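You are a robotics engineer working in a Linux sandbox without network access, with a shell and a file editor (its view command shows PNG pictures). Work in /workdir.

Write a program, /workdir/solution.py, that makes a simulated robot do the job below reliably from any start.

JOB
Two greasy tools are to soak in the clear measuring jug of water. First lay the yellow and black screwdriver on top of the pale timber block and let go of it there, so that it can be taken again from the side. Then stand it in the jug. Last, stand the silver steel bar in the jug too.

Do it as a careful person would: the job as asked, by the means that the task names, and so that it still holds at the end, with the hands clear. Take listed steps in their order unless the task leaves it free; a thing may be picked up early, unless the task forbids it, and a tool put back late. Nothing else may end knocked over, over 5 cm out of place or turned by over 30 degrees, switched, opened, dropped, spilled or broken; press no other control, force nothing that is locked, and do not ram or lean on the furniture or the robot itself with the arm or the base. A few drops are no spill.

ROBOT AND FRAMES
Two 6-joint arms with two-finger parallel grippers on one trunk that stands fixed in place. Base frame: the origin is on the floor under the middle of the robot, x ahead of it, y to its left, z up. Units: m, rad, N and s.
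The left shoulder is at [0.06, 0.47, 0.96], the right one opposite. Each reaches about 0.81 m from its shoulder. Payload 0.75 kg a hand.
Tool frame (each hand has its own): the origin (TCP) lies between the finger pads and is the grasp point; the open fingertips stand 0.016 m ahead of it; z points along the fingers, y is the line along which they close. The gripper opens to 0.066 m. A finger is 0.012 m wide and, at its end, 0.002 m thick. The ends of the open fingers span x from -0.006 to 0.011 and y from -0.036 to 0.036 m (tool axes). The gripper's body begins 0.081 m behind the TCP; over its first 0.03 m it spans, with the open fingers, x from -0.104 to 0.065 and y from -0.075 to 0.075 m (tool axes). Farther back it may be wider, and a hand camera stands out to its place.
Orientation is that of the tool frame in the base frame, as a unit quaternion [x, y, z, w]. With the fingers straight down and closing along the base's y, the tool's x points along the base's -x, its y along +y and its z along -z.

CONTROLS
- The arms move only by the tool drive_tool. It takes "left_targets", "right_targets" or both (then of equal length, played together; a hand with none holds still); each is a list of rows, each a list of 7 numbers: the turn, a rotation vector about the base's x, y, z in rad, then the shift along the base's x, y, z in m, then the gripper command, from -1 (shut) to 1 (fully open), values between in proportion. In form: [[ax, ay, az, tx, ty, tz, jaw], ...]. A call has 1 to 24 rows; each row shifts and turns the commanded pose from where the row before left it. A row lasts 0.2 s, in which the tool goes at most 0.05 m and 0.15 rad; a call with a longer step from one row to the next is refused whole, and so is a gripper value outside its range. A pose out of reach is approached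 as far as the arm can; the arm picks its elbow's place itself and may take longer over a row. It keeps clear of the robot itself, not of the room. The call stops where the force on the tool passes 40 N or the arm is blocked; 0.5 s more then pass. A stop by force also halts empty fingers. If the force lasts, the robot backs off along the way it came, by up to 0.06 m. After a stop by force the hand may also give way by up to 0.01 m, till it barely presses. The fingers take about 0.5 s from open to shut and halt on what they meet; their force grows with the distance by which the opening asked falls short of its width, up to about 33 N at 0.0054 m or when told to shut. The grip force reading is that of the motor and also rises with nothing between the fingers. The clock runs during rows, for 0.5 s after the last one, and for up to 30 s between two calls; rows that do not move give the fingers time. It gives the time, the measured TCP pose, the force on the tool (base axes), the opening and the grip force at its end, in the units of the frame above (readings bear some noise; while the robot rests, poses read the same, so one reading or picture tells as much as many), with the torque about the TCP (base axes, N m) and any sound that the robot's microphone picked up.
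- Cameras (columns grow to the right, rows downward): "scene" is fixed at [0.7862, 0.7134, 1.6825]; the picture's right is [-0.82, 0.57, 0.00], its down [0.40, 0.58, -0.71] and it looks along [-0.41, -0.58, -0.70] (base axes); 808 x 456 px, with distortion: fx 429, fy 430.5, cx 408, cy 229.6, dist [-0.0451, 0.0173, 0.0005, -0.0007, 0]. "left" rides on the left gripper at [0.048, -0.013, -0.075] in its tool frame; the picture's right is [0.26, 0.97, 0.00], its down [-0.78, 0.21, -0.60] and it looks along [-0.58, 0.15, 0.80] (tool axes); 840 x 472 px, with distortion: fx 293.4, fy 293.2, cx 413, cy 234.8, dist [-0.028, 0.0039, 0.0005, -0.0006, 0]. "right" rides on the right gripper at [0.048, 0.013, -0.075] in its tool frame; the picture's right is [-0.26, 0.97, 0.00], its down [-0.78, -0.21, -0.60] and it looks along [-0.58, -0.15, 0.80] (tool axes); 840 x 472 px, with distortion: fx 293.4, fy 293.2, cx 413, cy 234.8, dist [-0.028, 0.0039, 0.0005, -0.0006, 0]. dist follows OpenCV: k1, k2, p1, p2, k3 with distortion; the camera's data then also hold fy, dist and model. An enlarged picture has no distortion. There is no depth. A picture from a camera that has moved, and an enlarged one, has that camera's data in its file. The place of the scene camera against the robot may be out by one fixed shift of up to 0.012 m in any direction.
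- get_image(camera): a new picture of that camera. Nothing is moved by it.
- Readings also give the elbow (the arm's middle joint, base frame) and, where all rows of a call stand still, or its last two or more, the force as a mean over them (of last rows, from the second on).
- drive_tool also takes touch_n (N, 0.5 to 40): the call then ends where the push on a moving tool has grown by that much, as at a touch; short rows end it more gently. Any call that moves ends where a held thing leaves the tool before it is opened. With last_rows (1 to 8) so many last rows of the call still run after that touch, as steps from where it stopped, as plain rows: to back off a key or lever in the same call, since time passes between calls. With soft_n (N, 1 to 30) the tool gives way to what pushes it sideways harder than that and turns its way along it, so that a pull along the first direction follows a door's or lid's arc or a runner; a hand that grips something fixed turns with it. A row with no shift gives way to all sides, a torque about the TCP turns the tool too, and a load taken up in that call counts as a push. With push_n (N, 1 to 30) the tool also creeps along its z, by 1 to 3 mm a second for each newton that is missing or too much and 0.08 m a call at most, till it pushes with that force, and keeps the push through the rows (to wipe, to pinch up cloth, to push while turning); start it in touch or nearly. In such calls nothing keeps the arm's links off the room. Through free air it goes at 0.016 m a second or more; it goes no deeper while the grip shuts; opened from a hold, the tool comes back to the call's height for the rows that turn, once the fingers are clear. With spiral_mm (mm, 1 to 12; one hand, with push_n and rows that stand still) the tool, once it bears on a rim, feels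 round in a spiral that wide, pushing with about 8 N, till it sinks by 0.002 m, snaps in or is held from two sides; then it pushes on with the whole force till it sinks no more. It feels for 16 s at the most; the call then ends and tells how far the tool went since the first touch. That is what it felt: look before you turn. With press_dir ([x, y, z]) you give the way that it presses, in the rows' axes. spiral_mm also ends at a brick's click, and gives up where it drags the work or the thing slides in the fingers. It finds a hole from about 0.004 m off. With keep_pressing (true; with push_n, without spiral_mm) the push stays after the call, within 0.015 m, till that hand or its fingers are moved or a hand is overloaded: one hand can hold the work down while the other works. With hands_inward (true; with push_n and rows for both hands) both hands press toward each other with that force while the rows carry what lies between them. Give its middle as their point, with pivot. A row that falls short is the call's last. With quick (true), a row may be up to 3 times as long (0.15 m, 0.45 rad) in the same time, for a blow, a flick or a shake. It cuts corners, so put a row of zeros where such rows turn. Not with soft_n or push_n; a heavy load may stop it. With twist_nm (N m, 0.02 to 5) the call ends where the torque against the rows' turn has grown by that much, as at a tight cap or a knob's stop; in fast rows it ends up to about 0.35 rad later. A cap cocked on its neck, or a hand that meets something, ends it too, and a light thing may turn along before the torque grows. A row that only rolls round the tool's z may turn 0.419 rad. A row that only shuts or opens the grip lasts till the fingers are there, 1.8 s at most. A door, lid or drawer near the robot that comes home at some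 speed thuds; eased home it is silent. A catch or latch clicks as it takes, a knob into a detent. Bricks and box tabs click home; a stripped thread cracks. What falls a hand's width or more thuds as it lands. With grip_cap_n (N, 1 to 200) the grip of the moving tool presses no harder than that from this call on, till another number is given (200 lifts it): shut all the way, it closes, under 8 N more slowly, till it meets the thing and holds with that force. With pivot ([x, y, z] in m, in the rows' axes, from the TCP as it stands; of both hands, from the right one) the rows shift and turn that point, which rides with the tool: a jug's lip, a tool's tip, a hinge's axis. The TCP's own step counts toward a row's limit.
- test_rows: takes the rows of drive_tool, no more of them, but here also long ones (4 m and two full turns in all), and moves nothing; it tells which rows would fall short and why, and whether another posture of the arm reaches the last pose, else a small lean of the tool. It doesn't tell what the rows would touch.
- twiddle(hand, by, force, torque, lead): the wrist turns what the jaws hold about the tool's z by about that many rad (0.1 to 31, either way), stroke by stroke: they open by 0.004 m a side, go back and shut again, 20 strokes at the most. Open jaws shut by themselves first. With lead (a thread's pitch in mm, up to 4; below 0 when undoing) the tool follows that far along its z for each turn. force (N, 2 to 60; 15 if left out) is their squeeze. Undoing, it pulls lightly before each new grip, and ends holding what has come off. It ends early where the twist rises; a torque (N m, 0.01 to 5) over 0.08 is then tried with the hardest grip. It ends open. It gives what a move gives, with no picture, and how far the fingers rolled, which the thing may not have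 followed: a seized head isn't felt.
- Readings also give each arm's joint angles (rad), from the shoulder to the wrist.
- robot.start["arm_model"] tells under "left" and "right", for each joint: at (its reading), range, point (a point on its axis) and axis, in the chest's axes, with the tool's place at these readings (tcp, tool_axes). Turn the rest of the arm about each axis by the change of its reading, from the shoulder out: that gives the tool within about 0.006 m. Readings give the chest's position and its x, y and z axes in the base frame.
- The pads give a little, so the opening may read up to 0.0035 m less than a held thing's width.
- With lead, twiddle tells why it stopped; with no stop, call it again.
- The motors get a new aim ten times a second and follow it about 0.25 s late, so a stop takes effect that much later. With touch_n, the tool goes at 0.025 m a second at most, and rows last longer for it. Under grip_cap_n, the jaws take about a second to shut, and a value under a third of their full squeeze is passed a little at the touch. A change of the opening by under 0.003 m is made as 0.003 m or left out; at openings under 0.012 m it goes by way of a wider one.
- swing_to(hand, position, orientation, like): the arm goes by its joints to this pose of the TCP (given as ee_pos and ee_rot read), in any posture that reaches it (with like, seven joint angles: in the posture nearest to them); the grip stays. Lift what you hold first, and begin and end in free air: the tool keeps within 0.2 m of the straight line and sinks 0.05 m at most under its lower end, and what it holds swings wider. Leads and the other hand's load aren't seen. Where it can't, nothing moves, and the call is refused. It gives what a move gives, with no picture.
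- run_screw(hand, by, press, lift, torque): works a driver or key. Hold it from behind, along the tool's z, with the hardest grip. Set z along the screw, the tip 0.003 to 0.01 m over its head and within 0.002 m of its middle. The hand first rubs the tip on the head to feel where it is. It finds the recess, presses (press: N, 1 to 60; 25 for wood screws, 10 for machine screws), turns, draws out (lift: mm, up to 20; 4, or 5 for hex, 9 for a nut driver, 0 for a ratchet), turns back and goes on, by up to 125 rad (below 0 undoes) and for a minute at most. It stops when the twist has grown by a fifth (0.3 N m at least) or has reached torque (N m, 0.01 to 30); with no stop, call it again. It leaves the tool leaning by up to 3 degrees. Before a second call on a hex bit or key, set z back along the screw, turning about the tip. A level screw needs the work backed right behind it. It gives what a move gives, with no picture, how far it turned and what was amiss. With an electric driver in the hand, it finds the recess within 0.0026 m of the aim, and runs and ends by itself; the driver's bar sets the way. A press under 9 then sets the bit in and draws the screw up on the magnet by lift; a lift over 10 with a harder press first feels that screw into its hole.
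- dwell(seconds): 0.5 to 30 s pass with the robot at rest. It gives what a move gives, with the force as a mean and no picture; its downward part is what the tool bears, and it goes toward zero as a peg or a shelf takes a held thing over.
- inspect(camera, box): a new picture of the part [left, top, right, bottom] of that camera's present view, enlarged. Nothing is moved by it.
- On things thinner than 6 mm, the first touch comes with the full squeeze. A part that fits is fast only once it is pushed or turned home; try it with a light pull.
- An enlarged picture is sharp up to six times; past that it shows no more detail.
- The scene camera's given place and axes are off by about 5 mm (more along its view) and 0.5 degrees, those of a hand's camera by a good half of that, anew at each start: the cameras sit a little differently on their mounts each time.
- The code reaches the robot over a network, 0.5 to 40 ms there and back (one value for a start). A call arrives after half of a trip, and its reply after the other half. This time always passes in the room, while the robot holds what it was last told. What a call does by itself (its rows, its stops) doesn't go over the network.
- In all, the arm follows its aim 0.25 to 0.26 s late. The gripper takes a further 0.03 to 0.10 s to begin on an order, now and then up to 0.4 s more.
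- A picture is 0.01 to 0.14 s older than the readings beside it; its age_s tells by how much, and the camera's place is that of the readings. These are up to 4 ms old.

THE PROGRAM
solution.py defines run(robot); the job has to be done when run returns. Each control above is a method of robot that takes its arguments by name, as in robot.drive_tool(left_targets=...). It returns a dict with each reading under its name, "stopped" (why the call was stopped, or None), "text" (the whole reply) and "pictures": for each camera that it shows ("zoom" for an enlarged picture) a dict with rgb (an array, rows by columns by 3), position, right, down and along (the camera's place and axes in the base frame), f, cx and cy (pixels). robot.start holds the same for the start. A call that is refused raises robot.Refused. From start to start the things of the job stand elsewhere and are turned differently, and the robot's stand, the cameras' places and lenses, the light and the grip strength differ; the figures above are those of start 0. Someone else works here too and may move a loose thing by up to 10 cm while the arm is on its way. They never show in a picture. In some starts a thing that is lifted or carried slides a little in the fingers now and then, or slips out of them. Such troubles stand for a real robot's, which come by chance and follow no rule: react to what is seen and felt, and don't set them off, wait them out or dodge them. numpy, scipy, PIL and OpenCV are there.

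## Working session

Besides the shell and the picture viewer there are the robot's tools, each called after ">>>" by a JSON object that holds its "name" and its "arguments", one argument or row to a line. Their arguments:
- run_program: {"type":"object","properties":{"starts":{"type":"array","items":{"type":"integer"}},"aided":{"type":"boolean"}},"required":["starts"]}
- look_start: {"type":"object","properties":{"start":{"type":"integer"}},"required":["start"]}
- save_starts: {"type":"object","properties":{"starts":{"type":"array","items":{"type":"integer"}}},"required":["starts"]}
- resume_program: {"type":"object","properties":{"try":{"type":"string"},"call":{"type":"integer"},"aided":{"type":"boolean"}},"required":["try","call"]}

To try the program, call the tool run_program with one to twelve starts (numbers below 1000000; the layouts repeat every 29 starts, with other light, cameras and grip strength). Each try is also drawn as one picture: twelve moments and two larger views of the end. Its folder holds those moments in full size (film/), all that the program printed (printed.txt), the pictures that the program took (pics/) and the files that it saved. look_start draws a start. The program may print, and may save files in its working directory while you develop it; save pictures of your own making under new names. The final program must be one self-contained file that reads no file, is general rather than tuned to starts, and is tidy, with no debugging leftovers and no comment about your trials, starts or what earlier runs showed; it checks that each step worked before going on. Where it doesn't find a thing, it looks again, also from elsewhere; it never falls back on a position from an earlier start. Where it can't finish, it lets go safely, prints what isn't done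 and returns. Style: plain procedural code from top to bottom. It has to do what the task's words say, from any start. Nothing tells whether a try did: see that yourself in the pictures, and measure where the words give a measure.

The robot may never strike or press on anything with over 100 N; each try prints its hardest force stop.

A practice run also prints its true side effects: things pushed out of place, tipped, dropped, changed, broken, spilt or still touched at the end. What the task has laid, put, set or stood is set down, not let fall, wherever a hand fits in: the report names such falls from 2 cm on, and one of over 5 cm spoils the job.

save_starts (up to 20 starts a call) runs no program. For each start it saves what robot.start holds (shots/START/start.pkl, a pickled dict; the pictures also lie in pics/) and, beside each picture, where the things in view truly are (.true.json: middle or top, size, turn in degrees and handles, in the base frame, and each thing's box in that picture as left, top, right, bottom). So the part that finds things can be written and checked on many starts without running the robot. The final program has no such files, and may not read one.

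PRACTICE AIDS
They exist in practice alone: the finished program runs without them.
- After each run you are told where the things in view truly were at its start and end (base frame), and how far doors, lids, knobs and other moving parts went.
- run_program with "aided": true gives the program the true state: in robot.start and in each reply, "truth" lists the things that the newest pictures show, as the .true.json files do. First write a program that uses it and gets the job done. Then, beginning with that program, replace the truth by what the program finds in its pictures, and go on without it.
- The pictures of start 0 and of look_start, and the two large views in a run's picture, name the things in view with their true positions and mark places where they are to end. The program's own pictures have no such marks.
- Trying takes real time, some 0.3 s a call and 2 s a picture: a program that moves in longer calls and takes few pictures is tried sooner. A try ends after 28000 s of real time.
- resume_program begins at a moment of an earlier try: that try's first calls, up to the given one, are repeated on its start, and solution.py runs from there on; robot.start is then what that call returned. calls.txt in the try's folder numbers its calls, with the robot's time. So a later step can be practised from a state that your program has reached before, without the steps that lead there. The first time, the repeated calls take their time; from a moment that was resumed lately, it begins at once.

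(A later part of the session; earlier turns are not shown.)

```bash
cd /workdir && ls -la . src dev && wc -l src/* && cat src/1_head.py src/2_geom.py
```

```text
.:
total 60
drwxr-xr-x  8 agent agent  4096 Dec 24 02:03 .
drwxr-xr-x 22 root  root   4096 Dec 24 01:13 ..
drwxr-xr-x  2 agent agent  4096 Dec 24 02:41 dev
drwxr-xr-x  2 agent agent  4096 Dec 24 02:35 pics
drwxr-xr-x 22 agent agent  4096 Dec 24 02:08 runs
drwxr-xr-x 42 agent agent  4096 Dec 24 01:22 shots
-rw-r--r--  1 agent agent 25608 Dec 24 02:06 solution.py
drwxr-xr-x  2 agent agent  4096 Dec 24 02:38 src
drwxr-xr-x  3 agent agent  4096 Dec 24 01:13 start0

dev:
total 104
drwxr-xr-x 2 agent agent 4096 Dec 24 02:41 .
drwxr-xr-x 8 agent agent 4096 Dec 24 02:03 ..
-rw-r--r-- 1 agent agent 1729 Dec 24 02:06 collect.py
-rw-r--r-- 1 agent agent 1060 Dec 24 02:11 debug.py
-rw-r--r-- 1 agent agent 2513 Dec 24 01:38 explib.py
-rw-r--r-- 1 agent agent 2001 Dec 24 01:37 fit1.py
-rw-r--r-- 1 agent agent  951 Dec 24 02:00 fit2.py
-rw-r--r-- 1 agent agent 2408 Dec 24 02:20 off.py
-rw-r--r-- 1 agent agent 1180 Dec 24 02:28 t_bar.py
-rw-r--r-- 1 agent agent  884 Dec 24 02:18 t_cal.py
-rw-r--r-- 1 agent agent 1731 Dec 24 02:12 t_cal2.py
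-rw-r--r-- 1 agent agent  718 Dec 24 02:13 t_cal3.py
-rw-r--r-- 1 agent agent 1936 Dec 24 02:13 t_cal4.py
-rw-r--r-- 1 agent agent  206 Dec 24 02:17 t_cal5.py
-rw-r--r-- 1 agent agent  901 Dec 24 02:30 t_false.py
-rw-r--r-- 1 agent agent  904 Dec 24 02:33 t_false2.py
-rw-r--r-- 1 agent agent 1882 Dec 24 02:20 t_jug0.py
-rw-r--r-- 1 agent agent  840 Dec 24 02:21 t_jug1.py
-rw-r--r-- 1 agent agent  704 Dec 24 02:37 t_lag.py
-rw-r--r-- 1 agent agent 2187 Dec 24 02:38 t_plan.py
-rw-r--r-- 1 agent agent  816 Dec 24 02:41 t_plan2.py
-rw-r--r-- 1 agent agent 1288 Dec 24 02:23 t_spot.py
-rw-r--r-- 1 agent agent  498 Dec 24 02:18 t_tip.py
-rw-r--r-- 1 agent agent  536 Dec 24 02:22 t_tool0.py
-rw-r--r-- 1 agent agent 1468 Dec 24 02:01 tips.py
-rw-r--r-- 1 agent agent 1473 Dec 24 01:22 util.py

src:
total 80
drwxr-xr-x 2 agent agent 4096 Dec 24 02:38 .
drwxr-xr-x 8 agent agent 4096 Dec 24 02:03 ..
-rw-r--r-- 1 agent agent 5821 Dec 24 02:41 1_head.py
-rw-r--r-- 1 agent agent 8344 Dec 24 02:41 2_geom.py
-rw-r--r-- 1 agent agent 6059 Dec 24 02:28 3_motion.py
-rw-r--r-- 1 agent agent 7052 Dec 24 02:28 4_cam.py
-rw-r--r-- 1 agent agent 8275 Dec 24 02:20 5_block.py
-rw-r--r-- 1 agent agent 7411 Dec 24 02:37 6_spot.py
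-rw-r--r-- 1 agent agent 9605 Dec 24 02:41 7_plan.py
-rw-r--r-- 1 agent agent 1171 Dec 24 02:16 9_init.py
   97 src/1_head.py
  219 src/2_geom.py
  136 src/3_motion.py
  145 src/4_cam.py
  167 src/5_block.py
  144 src/6_spot.py
  167 src/7_plan.py
   24 src/9_init.py
 1099 total
"""Lay the screwdriver on the timber block, take it again from the side and stand it in
the jug, then stand the steel bar in the jug.

Hands and cameras are first calibrated on the block. Each thing is found by fitting a
model of its shape to pictures, and each move is planned clear of all that was found.
"""
from types import SimpleNamespace

import cv2
import numpy as np
from scipy.optimize import least_squares
from scipy.spatial.transform import Rotation

# ---------------------------------------------------------------- the robot

HANDS = ("left", "right")
OTHER = {"left": "right", "right": "left"}
UPPER_ARM, FOREARM, WRIST_TO_TCP, ELBOW_CRANK = 0.3059, 0.3, 0.1997, 0.196
# Joint ranges that are used: short of the stops, the straight elbow and the straight wrist.
JOINT_LOW = np.array([-1.9, -1.2, 0.45, -2.9, 0.25, -2.92])
JOINT_HIGH = np.array([1.9, 1.18, 2.75, 2.9, 2.1, 2.92])
FULL_OPENING = 0.066
PIXEL = 0.0009
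# Cross-sections of a finger in the tool frame: z, x from, x to, inner and outer y beyond the pad.
FINGER = np.array([[0.016, -0.004, 0.008, 0.0, 0.002],
                   [-0.036, -0.020, 0.024, 0.005, 0.025],
                   [-0.050, -0.028, 0.031, 0.007, 0.028],
                   [-0.060, -0.027, 0.030, 0.008, 0.029],
                   [-0.078, -0.019, 0.024, 0.008, 0.029]])
PAD = np.array([0.002, 0.0, 0.0])
FINGERTIPS = np.array([[0.0084, -0.0333, 0.016], [0.0084, 0.0333, 0.016]])
# Balls (x, y, z, radius) that cover the rest of a hand: rail, cameras, motor and wrist.
HAND_BALLS = np.array(
    [[x, y, -0.091, 0.017] for x in (-0.009, 0.012) for y in np.linspace(-0.062, 0.062, 7)]
    + [[x, y, z, 0.018] for x, z in ((-0.100, -0.120), (-0.075, -0.130)) for y in (-0.014, 0.014)]
    + [[0.052, -0.012, -0.084, 0.015], [0.052, 0.012, -0.084, 0.015], [-0.05, 0, -0.132, 0.018],
       [-0.005, 0, -0.122, 0.042], [0, 0, -0.165, 0.045], [0, 0, -0.2, 0.045]])

# ---------------------------------------------------------------- the things

UP = np.array([0.0, 0.0, 1.0])
TABLE = 0.86
BLOCK_TOP, BLOCK_BEVEL = TABLE + 0.12, 0.00025
BLOCK_BOX = np.array([[-0.13, -0.06, TABLE], [0.13, 0.06, BLOCK_TOP]])
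JUG_FLOOR, JUG_WATER, JUG_RIM = TABLE + 0.004, TABLE + 0.095, TABLE + 0.145
JUG_RADII, JUG_SPOUT = (0.0505, 0.0585), 0.011
JUG_HANDLE_BOX = np.array([[0.058, -0.012, TABLE + 0.015], [0.104, 0.012, TABLE + 0.135]])
# The workplace, about the middle button of the control panel.
FURNITURE_BOXES = np.array([[[-0.040, -0.130, TABLE], [0.137, 0.115, TABLE + 0.062]],
                            [[-0.015, -0.120, TABLE], [0.130, 0.100, TABLE + 0.088]],
                            [[0.070, -0.120, TABLE], [0.125, -0.070, TABLE + 0.105]],
                            [[0.020, 0.110, TABLE], [1.0, 0.345, TABLE + 0.065]],
                            [[-0.040, 0.345, TABLE], [0.6, 0.900, TABLE + 0.055]],
                            [[0.230, -0.380, TABLE], [0.6, 0.0, TABLE + 0.075]],
                            [[0.330, -0.530, TABLE], [0.5, -0.380, TABLE + 0.290]]])
TABLE_AREA = np.array([[-0.332, -0.53], [0.30, 0.80]])
# The panel's coloured parts: x, y, height, and their tints.
PANEL_MARKS = np.array([[0.0, -0.042, 0.074, -0.6, -0.8], [0.0, 0.042, 0.074, 1.0, 0.0], [0.0, 0.084, 0.074, -0.9, 0.4],
                        [0.006, -0.094, 0.078, 1.0, 0.0], [0.098, -0.094, 0.098, 1.0, 0.0],
                        [-0.014, -0.072, 0.063, 0.15, 1.0], [-0.014, -0.116, 0.063, 0.15, 1.0],
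                        [0.038, -0.072, 0.063, 0.15, 1.0], [0.038, -0.116, 0.063, 0.15, 1.0]])

# The tools are measured from their middles along their axes. A profile gives the radius, and rods
# (from, to, radius) cover the tool. Marks tell its looks: what is to be seen, with which weight,
# from where to where along it, and how far to either side.
TOOLS = {
    "screwdriver": SimpleNamespace(
        profile=([-0.102, -0.097, -0.088, -0.05, -0.025, -0.003, 0.002, 0.102],
                 [0.008, 0.0135, 0.0165, 0.0165, 0.013, 0.0125, 0.0032, 0.0032]),
        rods=[(-0.088, -0.012, 0.017), (0.0, 0.1, 0.004)], height=0.015, coarsest=0.003,
        gap=0.05, middle_grips=(-0.038, -0.05, -0.065), end_grips=(-0.07,), slants=(35, 45, 55),
        marks=[("yellow", 0.3, -0.018, -0.003, (0.003, 0.009)), ("yellow", 0.2, -0.100, -0.091, (0.004, 0.009)),
               ("yellow", -0.3, -0.080, -0.030, (0.004, 0.011)), ("yellow", -0.2, -0.02, 0.0, (0.016, 0.02)),
               ("yellow", -0.1, -0.114, -0.106, (0.003, 0.008)), ("dark", 0.15, -0.080, -0.030, (0.004, 0.011)),
               ("lengthwise", 0.1, -0.088, -0.045, (0.0165,)), ("lengthwise", 0.25, 0.012, 0.096, (0.0025,)),
               ("lengthwise", -0.15, -0.14, -0.112, (0.0025,))]),
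    "bar": SimpleNamespace(
        profile=([-0.075, -0.05, -0.042, 0.075], [0.009, 0.009, 0.006, 0.006]),
        rods=[(-0.069, -0.05, 0.009), (-0.05, 0.071, 0.006)], height=0.008, coarsest=0.0014,
        gap=0.034, middle_grips=(-0.008, -0.028, 0.012), end_grips=(-0.061, 0.054), slants=(50, 42, 58),
        marks=[("lengthwise", 0.35, -0.04, 0.06, (0.002, 0.0055)), ("lengthwise", 0.1, -0.07, -0.052, (0.009,)),
               ("lengthwise", -0.1, -0.04, 0.07, (0.011, 0.015)), ("busy", 0.35, -0.04, 0.06, (0.002, 0.0055)),
               ("busy", 0.25, -0.075, -0.052, (0.004, 0.009)), ("busy", 0.25, 0.066, 0.075, (0.001, 0.004)),
               ("busy", -0.35, -0.035, 0.075, (0.0105, 0.015)), ("busy", -0.35, -0.088, -0.079, (0.002, 0.007)),
               ("busy", -0.35, 0.079, 0.088, (0.001, 0.004)), ("yellow", -0.5, -0.07, 0.07, (0.002,))]),
}

# Plans are chosen by their cost; from this cost on they cannot be carried out.
TOO_DEAR = 40

# What is known at present: readings, calibration and the places of the things.
W = SimpleNamespace()


class Trouble(Exception):
    """A step did not work out."""


# ---------------------------------------------------------------- geometry


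def unit(v):
    return v / np.maximum(np.linalg.norm(v, axis=-1, keepdims=True), 1e-9)


def length(v):
    return np.sqrt(dot(v, v))


def dot(a, b):
    return sum(a[..., k] * b[..., k] for k in range(a.shape[-1]))


def apply(R, v):
    return np.einsum("...ij,...j->...i", R, v)


def inverse(R):
    return np.swapaxes(R, -1, -2)


def turn(axis, angle):
    """Rotation matrices about the x, y or z axis (0, 1 or 2)."""
    i, j = (axis + 1) % 3, (axis + 2) % 3
    R = np.zeros(np.shape(angle) + (3, 3))
    R[..., axis, axis] = 1
    R[..., i, i] = R[..., j, j] = np.cos(angle)
    R[..., j, i], R[..., i, j] = np.sin(angle), -np.sin(angle)
    return R


def heading(yaw, dip=0.0):
    """Unit vectors of that yaw that dip below the level by that angle."""
    return np.stack(np.broadcast_arrays(np.cos(yaw) * np.cos(dip), np.sin(yaw) * np.cos(dip), -np.sin(dip)), -1)


def yaw_of(v):
    return np.arctan2(v[..., 1], v[..., 0])


def facing(yaw, dip, roll):
    """Tool axes with the fingers along heading(yaw, dip); unrolled, the tool's x is on the underside."""
    return turn(2, yaw) @ turn(1, np.pi / 2 + dip) @ turn(2, roll)


def frame(first, second):
    """Axes of which the first is given and the second is as near as can be to the one given."""
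    third = unit(np.cross(first, second))
    return np.stack(np.broadcast_arrays(first, np.cross(third, first), third), -1)


def grid(*values):
    """All combinations of the values, as one flat array for each."""
    return [g.ravel() for g in np.meshgrid(*values, indexing="ij")]


def spot(place, z=0.0):
    """The point at height z over a place (x, y, ...)."""
    return np.stack(np.broadcast_arrays(place[..., 0], place[..., 1], z), -1)


def from_local(place, points):
    """Points given about a place (x, y, yaw), in the base frame."""
    return points @ turn(2, place[2]).T + spot(place)


def to_local(place, points):
    return (points - spot(place)) @ turn(2, place[2])


def box_distance(points, box):
    """How far points are beyond the faces of a box."""
    x, y, z = (np.abs(points[..., k] - box[:, k].mean()) - np.ptp(box[:, k]) / 2 for k in range(3))
    return np.maximum(np.maximum(x, y), z)


def segment_distance(points, a, b):
    offset = points - a
    along = dot(offset, unit(b - a))
    nearest = np.clip(along, 0, length(b - a))
    return np.sqrt(np.abs(dot(offset, offset) + nearest * (nearest - 2 * along)))


# ---------------------------------------------------------------- kinematics and clearance


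def forward(hand, q):
    """TCP, tool axes and elbow for joint angles q."""
    upper = q[..., 1] + ELBOW_CRANK
    elbow = W.shoulder[hand] + UPPER_ARM * heading(q[..., 0], upper - np.pi / 2)
    fore = turn(2, q[..., 0]) @ turn(1, q[..., 1] + q[..., 2])
    R = fore @ turn(2, q[..., 3]) @ turn(1, q[..., 4]) @ turn(2, q[..., 5])
    return elbow + FOREARM * fore[..., 2] + WRIST_TO_TCP * R[..., 2], R, elbow


def joints_for(hand, p, R):
    """Joint angles for poses of the TCP; those out of reach come out with a straight elbow."""
    wrist = p - WRIST_TO_TCP * R[..., 2] - W.shoulder[hand]
    cosine = (dot(wrist, wrist) - UPPER_ARM ** 2 - FOREARM ** 2) / (2 * UPPER_ARM * FOREARM)
    bend = np.arccos(np.clip(cosine, -1, 1))
    upper = (np.arctan2(length(wrist[..., :2]), wrist[..., 2])
             - np.arctan2(FOREARM * np.sin(bend), UPPER_ARM + FOREARM * np.cos(bend)))
    M = inverse(turn(2, yaw_of(wrist)) @ turn(1, upper + bend)) @ R
    return np.stack([yaw_of(wrist), upper - ELBOW_CRANK, bend + ELBOW_CRANK,
                     np.arctan2(M[..., 1, 2], M[..., 0, 2]), np.arccos(np.clip(M[..., 2, 2], -1, 1)),
                     np.arctan2(M[..., 2, 1], -M[..., 2, 0])], -1)


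def joint_room(q):
    """How far the joints are inside their ranges, and from folding the camera bracket onto the forearm."""
    folded = 3.3 - 0.5 * np.abs(q[..., 5]) - q[..., 4]
    return np.minimum(np.minimum(q - JOINT_LOW, JOINT_HIGH - q).min(-1), folded)


def read_pose(hand):
    return np.array(W.reading[hand + "_ee_pos"]), Rotation.from_quat(W.reading[hand + "_ee_rot"]).as_matrix()


def read_joints(hand, p=None, R=None):
    """The joint angles as the motors read them, at present or for a pose that was read."""
    if p is None:
        p, R = read_pose(hand)
    return joints_for(hand, p - W.stated_shoulder[hand] + W.shoulder[hand], R)


def joints(hand):
    """The joint angles as they truly are."""
    return read_joints(hand) + W.offsets[hand]


def pose(hand):
    return forward(hand, joints(hand))[:2]


def opening(hand):
    return W.reading[hand + "_opening"]


def finger_points(gap, depths):
    """Corners of the fingers' cross-sections in the tool frame, as (finger, corner, xyz)."""
    x0, x1, y0, y1 = (np.interp(-depths, -FINGER[:, 0], FINGER[:, k]) for k in range(1, 5))
    one = np.concatenate([np.stack([x, y + gap / 2, depths], -1) for x in (x0, x1) for y in (y0, y1)])
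    return np.stack([one, one * [1, -1, 1]])


def tool_balls(name, lie):
    """Balls that cover a tool with this middle and direction."""
    along, radius = TOOLS[name].profile
    s = np.linspace(along[0] + 0.008, along[-1] - 0.004, 14)
    return np.c_[lie[0] + s[:, None] * lie[1], np.interp(s, along, radius)]


def jug_radius(z):
    return np.interp(z, (TABLE, JUG_RIM), JUG_RADII)


def spout_bulge(angle):
    """How far the rim stands out at that angle from the spout."""
    return JUG_SPOUT * np.exp(-(angle / 0.42) ** 2)


def jug_distance(points):
    local = to_local(W.jug, points)
    section = np.stack([length(local[..., :2]), local[..., 2]], -1)
    wall = segment_distance(section, np.array([JUG_RADII[0], TABLE]), np.array([JUG_RADII[1], JUG_RIM]))
    return np.minimum(wall - 0.002, box_distance(local, JUG_HANDLE_BOX))


def tools_distance(points):
    """Distance to the tools that are not in a hand."""
    distance = np.full(points.shape[:-1], 1.0)
    for name, (middle, direction) in W.tools.items():
        for a, b, radius in TOOLS[name].rods:
            distance = np.minimum(distance, segment_distance(points, middle + a * direction, middle + b * direction) - radius)
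    return distance


def furniture_distance(points):
    return np.min([box_distance(points - spot(W.panel), box) for box in FURNITURE_BOXES], 0)


def room_distance(points, grace=0.0):
    """Distance to the nearest thing; table and block count as lower by grace."""
    raised = points + np.multiply.outer(grace, UP)
    found = [raised[..., 2] - TABLE, tools_distance(points)]
    if W.block is not None:
        found.append(box_distance(to_local(W.block, raised), BLOCK_BOX))
    if W.panel is not None:
        found.append(furniture_distance(points))
    found.append(points[..., 2] - JUG_RIM if W.jug is None else jug_distance(points))
    return np.min(found, 0)


def clearance(hand, q, gap, held=None, resting=False):
    """Free space round an arm, its fingers and what they hold, for postures q.

    With resting, the fingertips and the held tool may lie on the table or on the block.
    """
    p, R, elbow = forward(hand, q)
    fingers = finger_points(gap, np.linspace(0.016, -0.074, 19 if resting else 7)).reshape(-1, 3)
    carried = tool_balls(*held) if held else np.zeros((0, 4))
    balls = np.concatenate([HAND_BALLS, np.c_[fingers, 0 * fingers[:, 0]], carried])
    grace = np.r_[0 * HAND_BALLS[:, 0], np.clip(fingers[:, 2] + 0.02, 0, 0.025), 0 * carried[:, 0] + 0.025]
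    points = p[..., None, :] + balls[:, :3] @ inverse(R)
    elbow, wrist = elbow[..., None, :], (p - WRIST_TO_TCP * R[..., 2])[..., None, :]
    shoulder = W.shoulder[hand]
    far_p, far_R, far_elbow = forward(OTHER[hand], joints(OTHER[hand]))
    far_wrist = far_p - WRIST_TO_TCP * far_R[:, 2]
    found = [room_distance(points, grace * resting),
             segment_distance(points, shoulder - 0.13 * UP, shoulder - 0.03 * UP) - 0.075,
             segment_distance(points, shoulder, elbow) - 0.02,
             segment_distance(points, far_elbow, far_wrist) - 0.05,
             segment_distance(points, far_wrist, far_p - 0.08 * far_R[:, 2]) - 0.11]
    forearm = elbow + np.linspace(0, 0.8, 5)[:, None] * (wrist - elbow)
    return np.minimum((np.min(found, 0) - balls[:, 3]).min(-1), room_distance(forearm).min(-1) - 0.045)
```

```bash
cd /workdir && cat src/3_motion.py src/4_cam.py src/9_init.py
```

```text
# ---------------------------------------------------------------- moving


def friction_lag(hand, q, way):
    """By how much the joints come to rest off their aims after turning that way (+1 or -1)."""
    p, R, _ = forward(hand, q)
    lever = length((p - 0.1 * R[:, 2] - W.shoulder[hand])[:2])
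    onward = np.array([-0.002, 0.026 * lever - 0.008, 0.001, -0.006, -0.001, -0.003])
    back = np.array([0.002, 0.078 * lever, 0.012, 0.006, 0.006, 0.003])
    return np.where(way > 0, onward + W.trim[hand][1], back + W.trim[hand][0])


def send(hand, rows, **options):
    """Play rows with the present grip. Tells whether they were stopped."""
    jaw = 2 * W.gap[hand] / FULL_OPENING - 1
    for first in range(0, len(rows), 24):
        targets = [[*map(float, row), float(jaw)] for row in rows[first:first + 24]]
        W.reading = W.robot.drive_tool(**{hand + "_targets": targets}, **options)
        if W.reading["stopped"]:
            W.aim[hand] = read_joints(hand)
            note("STOP", hand, W.reading["stopped"][:90])  # DEBUG
            return True
    return False


def drive(hand, postures, speed=0.15, **options):
    """Pass through postures, aiming ahead of the joints' friction. Tells whether it was stopped."""
    rows, q = [], joints(hand)
    for goal in postures:
        line = forward(hand, np.linspace(q, goal, 9))[0]
        travel = max(length(np.diff(line, axis=0)).sum(), 0.22 * np.abs(goal - q).max())
        W.way[hand] = np.where(np.abs(goal - q) > 0.0015, np.sign(goal - q), W.way[hand])
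        for step in np.linspace(q, goal, int(travel / (0.2 * speed)) + 2)[1:]:
            aim = step - W.offsets[hand] - friction_lag(hand, step, W.way[hand])
            p, R, _ = forward(hand, np.array([W.aim[hand], aim]))
            row = np.r_[Rotation.from_matrix(R[1] @ R[0].T).as_rotvec(), p[1] - p[0]]
            parts = int(max(length(row[:3]) / 0.145, length(row[3:]) / 0.048)) + 1
            rows += [row / parts] * parts
            W.aim[hand] = aim
        q = goal
    if send(hand, rows + [np.zeros(6)], **options):
        return True
    index = ((W.way[hand] > 0).astype(int), np.arange(6))
    W.trim[hand][index] = np.clip(W.trim[hand][index] + 0.7 * (joints(hand) - q), -0.03, 0.03)
    return False


def miss(hand, q):
    """How far the TCP is from where posture q has it."""
    return length(pose(hand)[0] - forward(hand, q)[0])


def settle(hand, q, within=0.0015):
    """Work off what is left between the arm and posture q."""
    for _ in range(4):
        if miss(hand, q) < within:
            return
        drive(hand, [q], 0.04)


def grip(hand, gap):
    """Set the fingers that far apart; 0 shuts them."""
    W.gap[hand] = gap
    for _ in range(3):
        if not send(hand, [np.zeros(6)] * 2):
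            return


def straight(hand, q, shift, steps=4):
    """Postures that shift the tool along a straight line from postures q on."""
    p, R, _ = forward(hand, q)
    shifts = np.linspace(0, 1, steps + 1)[1:, None] * np.asarray(shift)[..., None, :]
    return joints_for(hand, p[..., None, :] + shifts, R[..., None, :, :])


def fall_risk(hand, path, held):
    """How bad a fall of the held tool would be at each posture of a path."""
    p, R, _ = forward(hand, path)
    middle = p + apply(R, held[1][0])
    to_edge = (middle[..., :2] - W.panel[:2] - TABLE_AREA[0]).min(-1)
    to_furniture = furniture_distance(spot(middle, TABLE))
    return middle[..., 2] - TABLE + 2 * np.maximum(0.12 - to_edge, 0) + 2 * np.maximum(0.1 - to_furniture, 0)


def route(hand, start, goal, held=None):
    """Postures that lead to the goal through free space, or None."""
    gap = max(opening(hand), W.gap[hand])
    ends = clearance(hand, np.array([start, goal]), gap, held)
    best, best_cost = None, np.inf
    for spread in (0.0, 0.1, 0.25, 0.5, 0.8):
        count = 120 if spread else 1
        stray = W.random.normal(size=(count, 1, 6)) + 0.5 * W.random.normal(size=(count, 2, 6))
        vias = np.linspace(start, goal, 5)[[1, 3]] + spread * stray * [0.7, 0.7, 1, 1.5, 1.5, 1.5]
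        vias = np.clip(vias, np.minimum(JOINT_LOW, start), np.maximum(JOINT_HIGH, start))
        knots = [np.tile(start, (count, 1)), vias[:, 0], vias[:, 1], np.tile(goal, (count, 1))]
        path = np.concatenate([np.linspace(a, b, n, axis=1) for a, b, n in zip(knots, knots[1:], (9, 16, 9))], 1)
        steps = length(np.diff(forward(hand, path)[0], axis=1)) + 0.05 * length(np.diff(path, axis=1))
        gone = np.c_[np.zeros(count), np.cumsum(steps, 1)]
        needed = np.minimum(np.minimum(ends[0] + 0.3 * gone, ends[1] + 0.3 * (gone[:, -1:] - gone)) - 0.004, 0.025)
        cost = gone[:, -1] + (4 * fall_risk(hand, path, held).mean(1) if held else 0)
        for k in np.argsort(cost):
            if cost[k] < best_cost and (clearance(hand, path[k], gap, held) > needed[k]).all():
                best, best_cost = [*vias[k], goal], cost[k]
        if best and (not held or spread >= 0.25):
            break
    return best


def travel(hand, goal, speed=0.15):
    """Go to a posture through free space."""
    for _ in range(3):
        way = route(hand, joints(hand), goal, W.held.get(hand))
        if way is None:
            raise Trouble("there is no free way for the %s arm" % hand)
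        stopped = drive(hand, way, speed)
        check_grip(hand)
        note("travel", hand, "miss %.1f" % (1000 * miss(hand, goal)), goal, W.trim[hand].ravel() * 1000)  # DEBUG
        if not stopped and miss(hand, goal) < 0.02:
            return
    raise Trouble("the %s arm does not get where it should" % hand)


def check_grip(hand):
    if hand in W.held and opening(hand) < 0.003:
        raise Trouble("the %s slipped out of the fingers" % W.held.pop(hand)[0])


def park(hand):
    """Draw the arm back, out of the other arm's way and the cameras' view."""
    shoulder = W.shoulder[hand]
    yaw = 0.25 * np.sign(shoulder[1])
    goal = joints_for(hand, shoulder + 0.24 * heading(yaw) + 0.2 * UP, facing(yaw, 1.3, 0.0))
    if miss(hand, goal) > 0.03:
        travel(hand, goal)


# ---------------------------------------------------------------- pictures


def picture_axes(picture):
    return np.stack([picture["right"], picture["down"], picture["along"]], 1)


def corrected_mount(camera):
    """Place and axes of a camera: in the base frame for the scene's, in the tool frame for a hand's."""
    place, axes = W.mount[camera]
    return place + W.fixes[camera][:3], Rotation.from_rotvec(W.fixes[camera][3:]).as_matrix() @ axes


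def camera_pose(camera, readings):
    """Place and axes of a camera at these readings of the arms' joints."""
    place, axes = corrected_mount(camera)
    if camera == "scene":
        return place, axes
    p, R, _ = forward(camera, readings[camera] + W.offsets[camera])
    return p + R @ place, R @ axes


def place_view(view):
    """Give a view its camera's calibrated pose, and mark what the robot hides in it."""
    view.place, view.axes = camera_pose(view.camera, view.joints)
    free = np.ones(view.rgb.shape[:2], np.uint8)
    for hand in HANDS:
        p, R, elbow = forward(hand, view.joints[hand] + W.offsets[hand])
        for depths in (FINGER[:2, 0], FINGER[1:, 0]):
            for corners in p + finger_points(view.gaps[hand], depths) @ R.T:
                if hand == view.camera or depth_of(view, corners).min() > 0.02:
                    cv2.fillConvexPoly(free, cv2.convexHull(project(view, corners).astype(np.int32)), 0)
        if hand != view.camera:
            links = np.linspace([W.shoulder[hand] - 0.1 * UP, elbow], [elbow, p - WRIST_TO_TCP * R[:, 2]], 12)
            centres = np.concatenate([p + HAND_BALLS[:, :3] @ R.T, links.reshape(-1, 3)])
            radii = np.r_[HAND_BALLS[:, 3], np.full(24, 0.035)]
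            for pixel, depth, radius in zip(project(view, centres), depth_of(view, centres), radii):
                if depth > 0.06:
                    cv2.circle(free, (int(pixel[0]), int(pixel[1])), int(view.focal[0] * radius / depth), 0, -1)
    view.free = cv2.erode(free, np.ones((7, 7), np.uint8)).astype(np.float32)
    return view


def ramp(values, zero, one):
    return np.clip((values - zero) / (one - zero), 0, 1)


def tints(rgb):
    """Red against green and green against blue, whatever the brightness."""
    return -np.diff(np.log(rgb.astype(np.float32) + 10), axis=-1)


def colour_cast(rgb):
    """The tints that grey things have in a camera's pictures."""
    tint = tints(rgb)[(rgb.min(-1) > 50) & (rgb.max(-1) < 245)]
    return np.median(tint[tint.sum(1) < np.percentile(tint.sum(1), 25) + 0.2], 0)


def add_colours(view):
    """Give a view maps, from 0 to 1, of the colours that things are told by."""
    view.light = view.rgb.astype(np.float32) / 255
    view.edges, view.busy = edge_maps(view.light)
    view.tint = cv2.GaussianBlur(tints(view.rgb), (0, 0), 0.8) - W.cast[view.camera]
    red, green = view.tint[..., 0], view.tint[..., 1]
    view.yellow = ramp(green, 0.33, 0.5) * ramp(np.abs(red - 0.1), 0.3, 0.2)
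    view.dark = ramp(view.light.max(-1), 0.7, 0.4) * ramp(length(view.tint), 0.35, 0.2)
    view.wood = ramp(red + green, 0.1, 0.25) * ramp(green, 0.55, 0.4) * ramp(red, 0.5, 0.35) * ramp(red, -0.08, 0.0)
    return view


def edge_maps(light):
    """The direction of edges, as vectors of twice their angle and up to 1 long, and their strength from 0 to 1."""
    soft = cv2.GaussianBlur(light, (0, 0), 0.8)
    gx, gy = cv2.Sobel(soft, -1, 1, 0), cv2.Sobel(soft, -1, 0, 1)
    tensor = cv2.GaussianBlur(np.stack([dot(gy, gy) - dot(gx, gx), -2 * dot(gx, gy), dot(gx, gx) + dot(gy, gy)], -1), (0, 0), 1.2)
    faint = 0.004 + 5 * np.percentile(tensor[..., 2][(light.max(-1) > 0.3) & (light.max(-1) < 0.95)], 30)
    return tensor[..., :2] / (tensor[..., 2:] + faint), ramp(np.log1p(tensor[..., 2] / faint), 0.2, 4.5)


def make_view(camera, picture):
    view = SimpleNamespace(camera=camera, rgb=np.asarray(picture["rgb"]), dist=picture.get("dist"),
                           focal=np.array([picture["f"], picture.get("fy", picture["f"])]),
                           middle=np.array([picture["cx"], picture["cy"]]),
                           joints={hand: read_joints(hand) for hand in HANDS},
                           gaps={hand: opening(hand) for hand in HANDS})
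    if camera != "scene":
        R = picture_axes(picture) @ W.mount[camera][1].T
        view.joints[camera] = read_joints(camera, picture["position"] - R @ W.mount[camera][0], R)
    return add_colours(place_view(view))


def depth_of(view, points):
    return (points - view.place) @ view.axes[:, 2]


def project(view, points):
    """Pixels at which points appear."""
    local = (points - view.place) @ view.axes
    xy = np.clip(local[..., :2] / np.maximum(local[..., 2:], 0.004), -8, 8)
    if view.dist is not None:
        k1, k2, p1, p2 = view.dist[:4]
        square = np.minimum(dot(xy, xy), 4)[..., None]
        xy = xy * (1 + k1 * square + k2 * square ** 2 + 2 * (xy @ [p2, p1])[..., None]) + square * [p2, p1]
    return xy * view.focal + view.middle


def sample(image, pixels):
    """Values of an image at pixels of any shape; 0 outside it."""
    flat = pixels.reshape(-1, 2).astype(np.float32)
    padded = np.concatenate([flat, np.zeros((1024 - len(flat) % 1024, 2), np.float32)])
    values = cv2.remap(image, padded.reshape(-1, 1024, 2), None, cv2.INTER_LINEAR)
    return values.reshape((-1,) + image.shape[2:])[:len(flat)].reshape(pixels.shape[:-1] + image.shape[2:])


def look(camera, middle=None):
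    """A new view from a camera: all of it, or the part round a point, enlarged to show millimetres."""
    if middle is not None:
        whole = W.whole[camera]
        whole.place, whole.axes = camera_pose(camera, {hand: read_joints(hand) for hand in HANDS})
        zoom = depth_of(whole, middle) / whole.focal[0] / PIXEL
        if zoom > 1.5:
            size = np.array(whole.rgb.shape[1::-1])
            half = size / 2 / zoom
            centre = np.clip(project(whole, middle), half, size - half)
            reply = W.robot.inspect(camera=camera, box=[int(v) for v in np.r_[centre - half, centre + half]])
            return keep(make_view(camera, reply["pictures"]["zoom"]), reply)  # DEBUG
            return make_view(camera, reply["pictures"]["zoom"])
    reply = W.robot.get_image(camera=camera)
    return keep(make_view(camera, reply["pictures"][camera]), reply)  # DEBUG
    return make_view(camera, reply["pictures"][camera])


def viewpoints(hand, target, distance):
    """Free postures from which a hand's camera sees the target past its fingers, and their lines of sight."""
    place, axes = W.mount[hand]
    bearing = yaw_of(target - W.shoulder[hand])
    R = facing(*grid(bearing + np.radians(np.arange(-60, 61, 20)), np.radians(np.arange(5, 100, 10)),
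                     np.radians(np.arange(0, 360, 20))))
    sight = apply(R, unit(axes[:, 2] - 0.36 * axes[:, 1]))
    q = joints_for(hand, target - distance * sight - apply(R, place), R)
    good = joint_room(q) > 0.08
    good[good] = clearance(hand, q[good], FULL_OPENING) > 0.045
    return q[good], sight[good]


def begin(robot):
    """Take over the robot's first readings."""
    start = robot.start
    W.__dict__.clear()
    W.robot, W.reading, W.random = robot, start, np.random.default_rng(0)
    W.block = W.panel = W.jug = None
    W.tools, W.held = {}, {}
    W.shoulder = {hand: np.add(start["chest position"], start["arm_model"][hand]["point"][1]) for hand in HANDS}
    W.stated_shoulder = dict(W.shoulder)
    W.offsets = {hand: np.zeros(6) for hand in HANDS}
    W.trim = {hand: np.zeros((2, 6)) for hand in HANDS}
    W.way = {hand: np.ones(6) for hand in HANDS}
    W.aim = {hand: read_joints(hand) for hand in HANDS}
    W.gap = {hand: FULL_OPENING for hand in HANDS}
    W.fixes = {camera: np.zeros(6) for camera in HANDS + ("scene",)}
    W.mount, W.cast = {}, {}
    for camera in W.fixes:
        p, R = read_pose(camera) if camera in HANDS else (np.zeros(3), np.eye(3))
        picture = start["pictures"][camera]
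        W.mount[camera] = (R.T @ (picture["position"] - p), R.T @ picture_axes(picture))
        W.cast[camera] = colour_cast(np.asarray(picture["rgb"]))
    W.whole = {camera: make_view(camera, start["pictures"][camera]) for camera in W.fixes}
```

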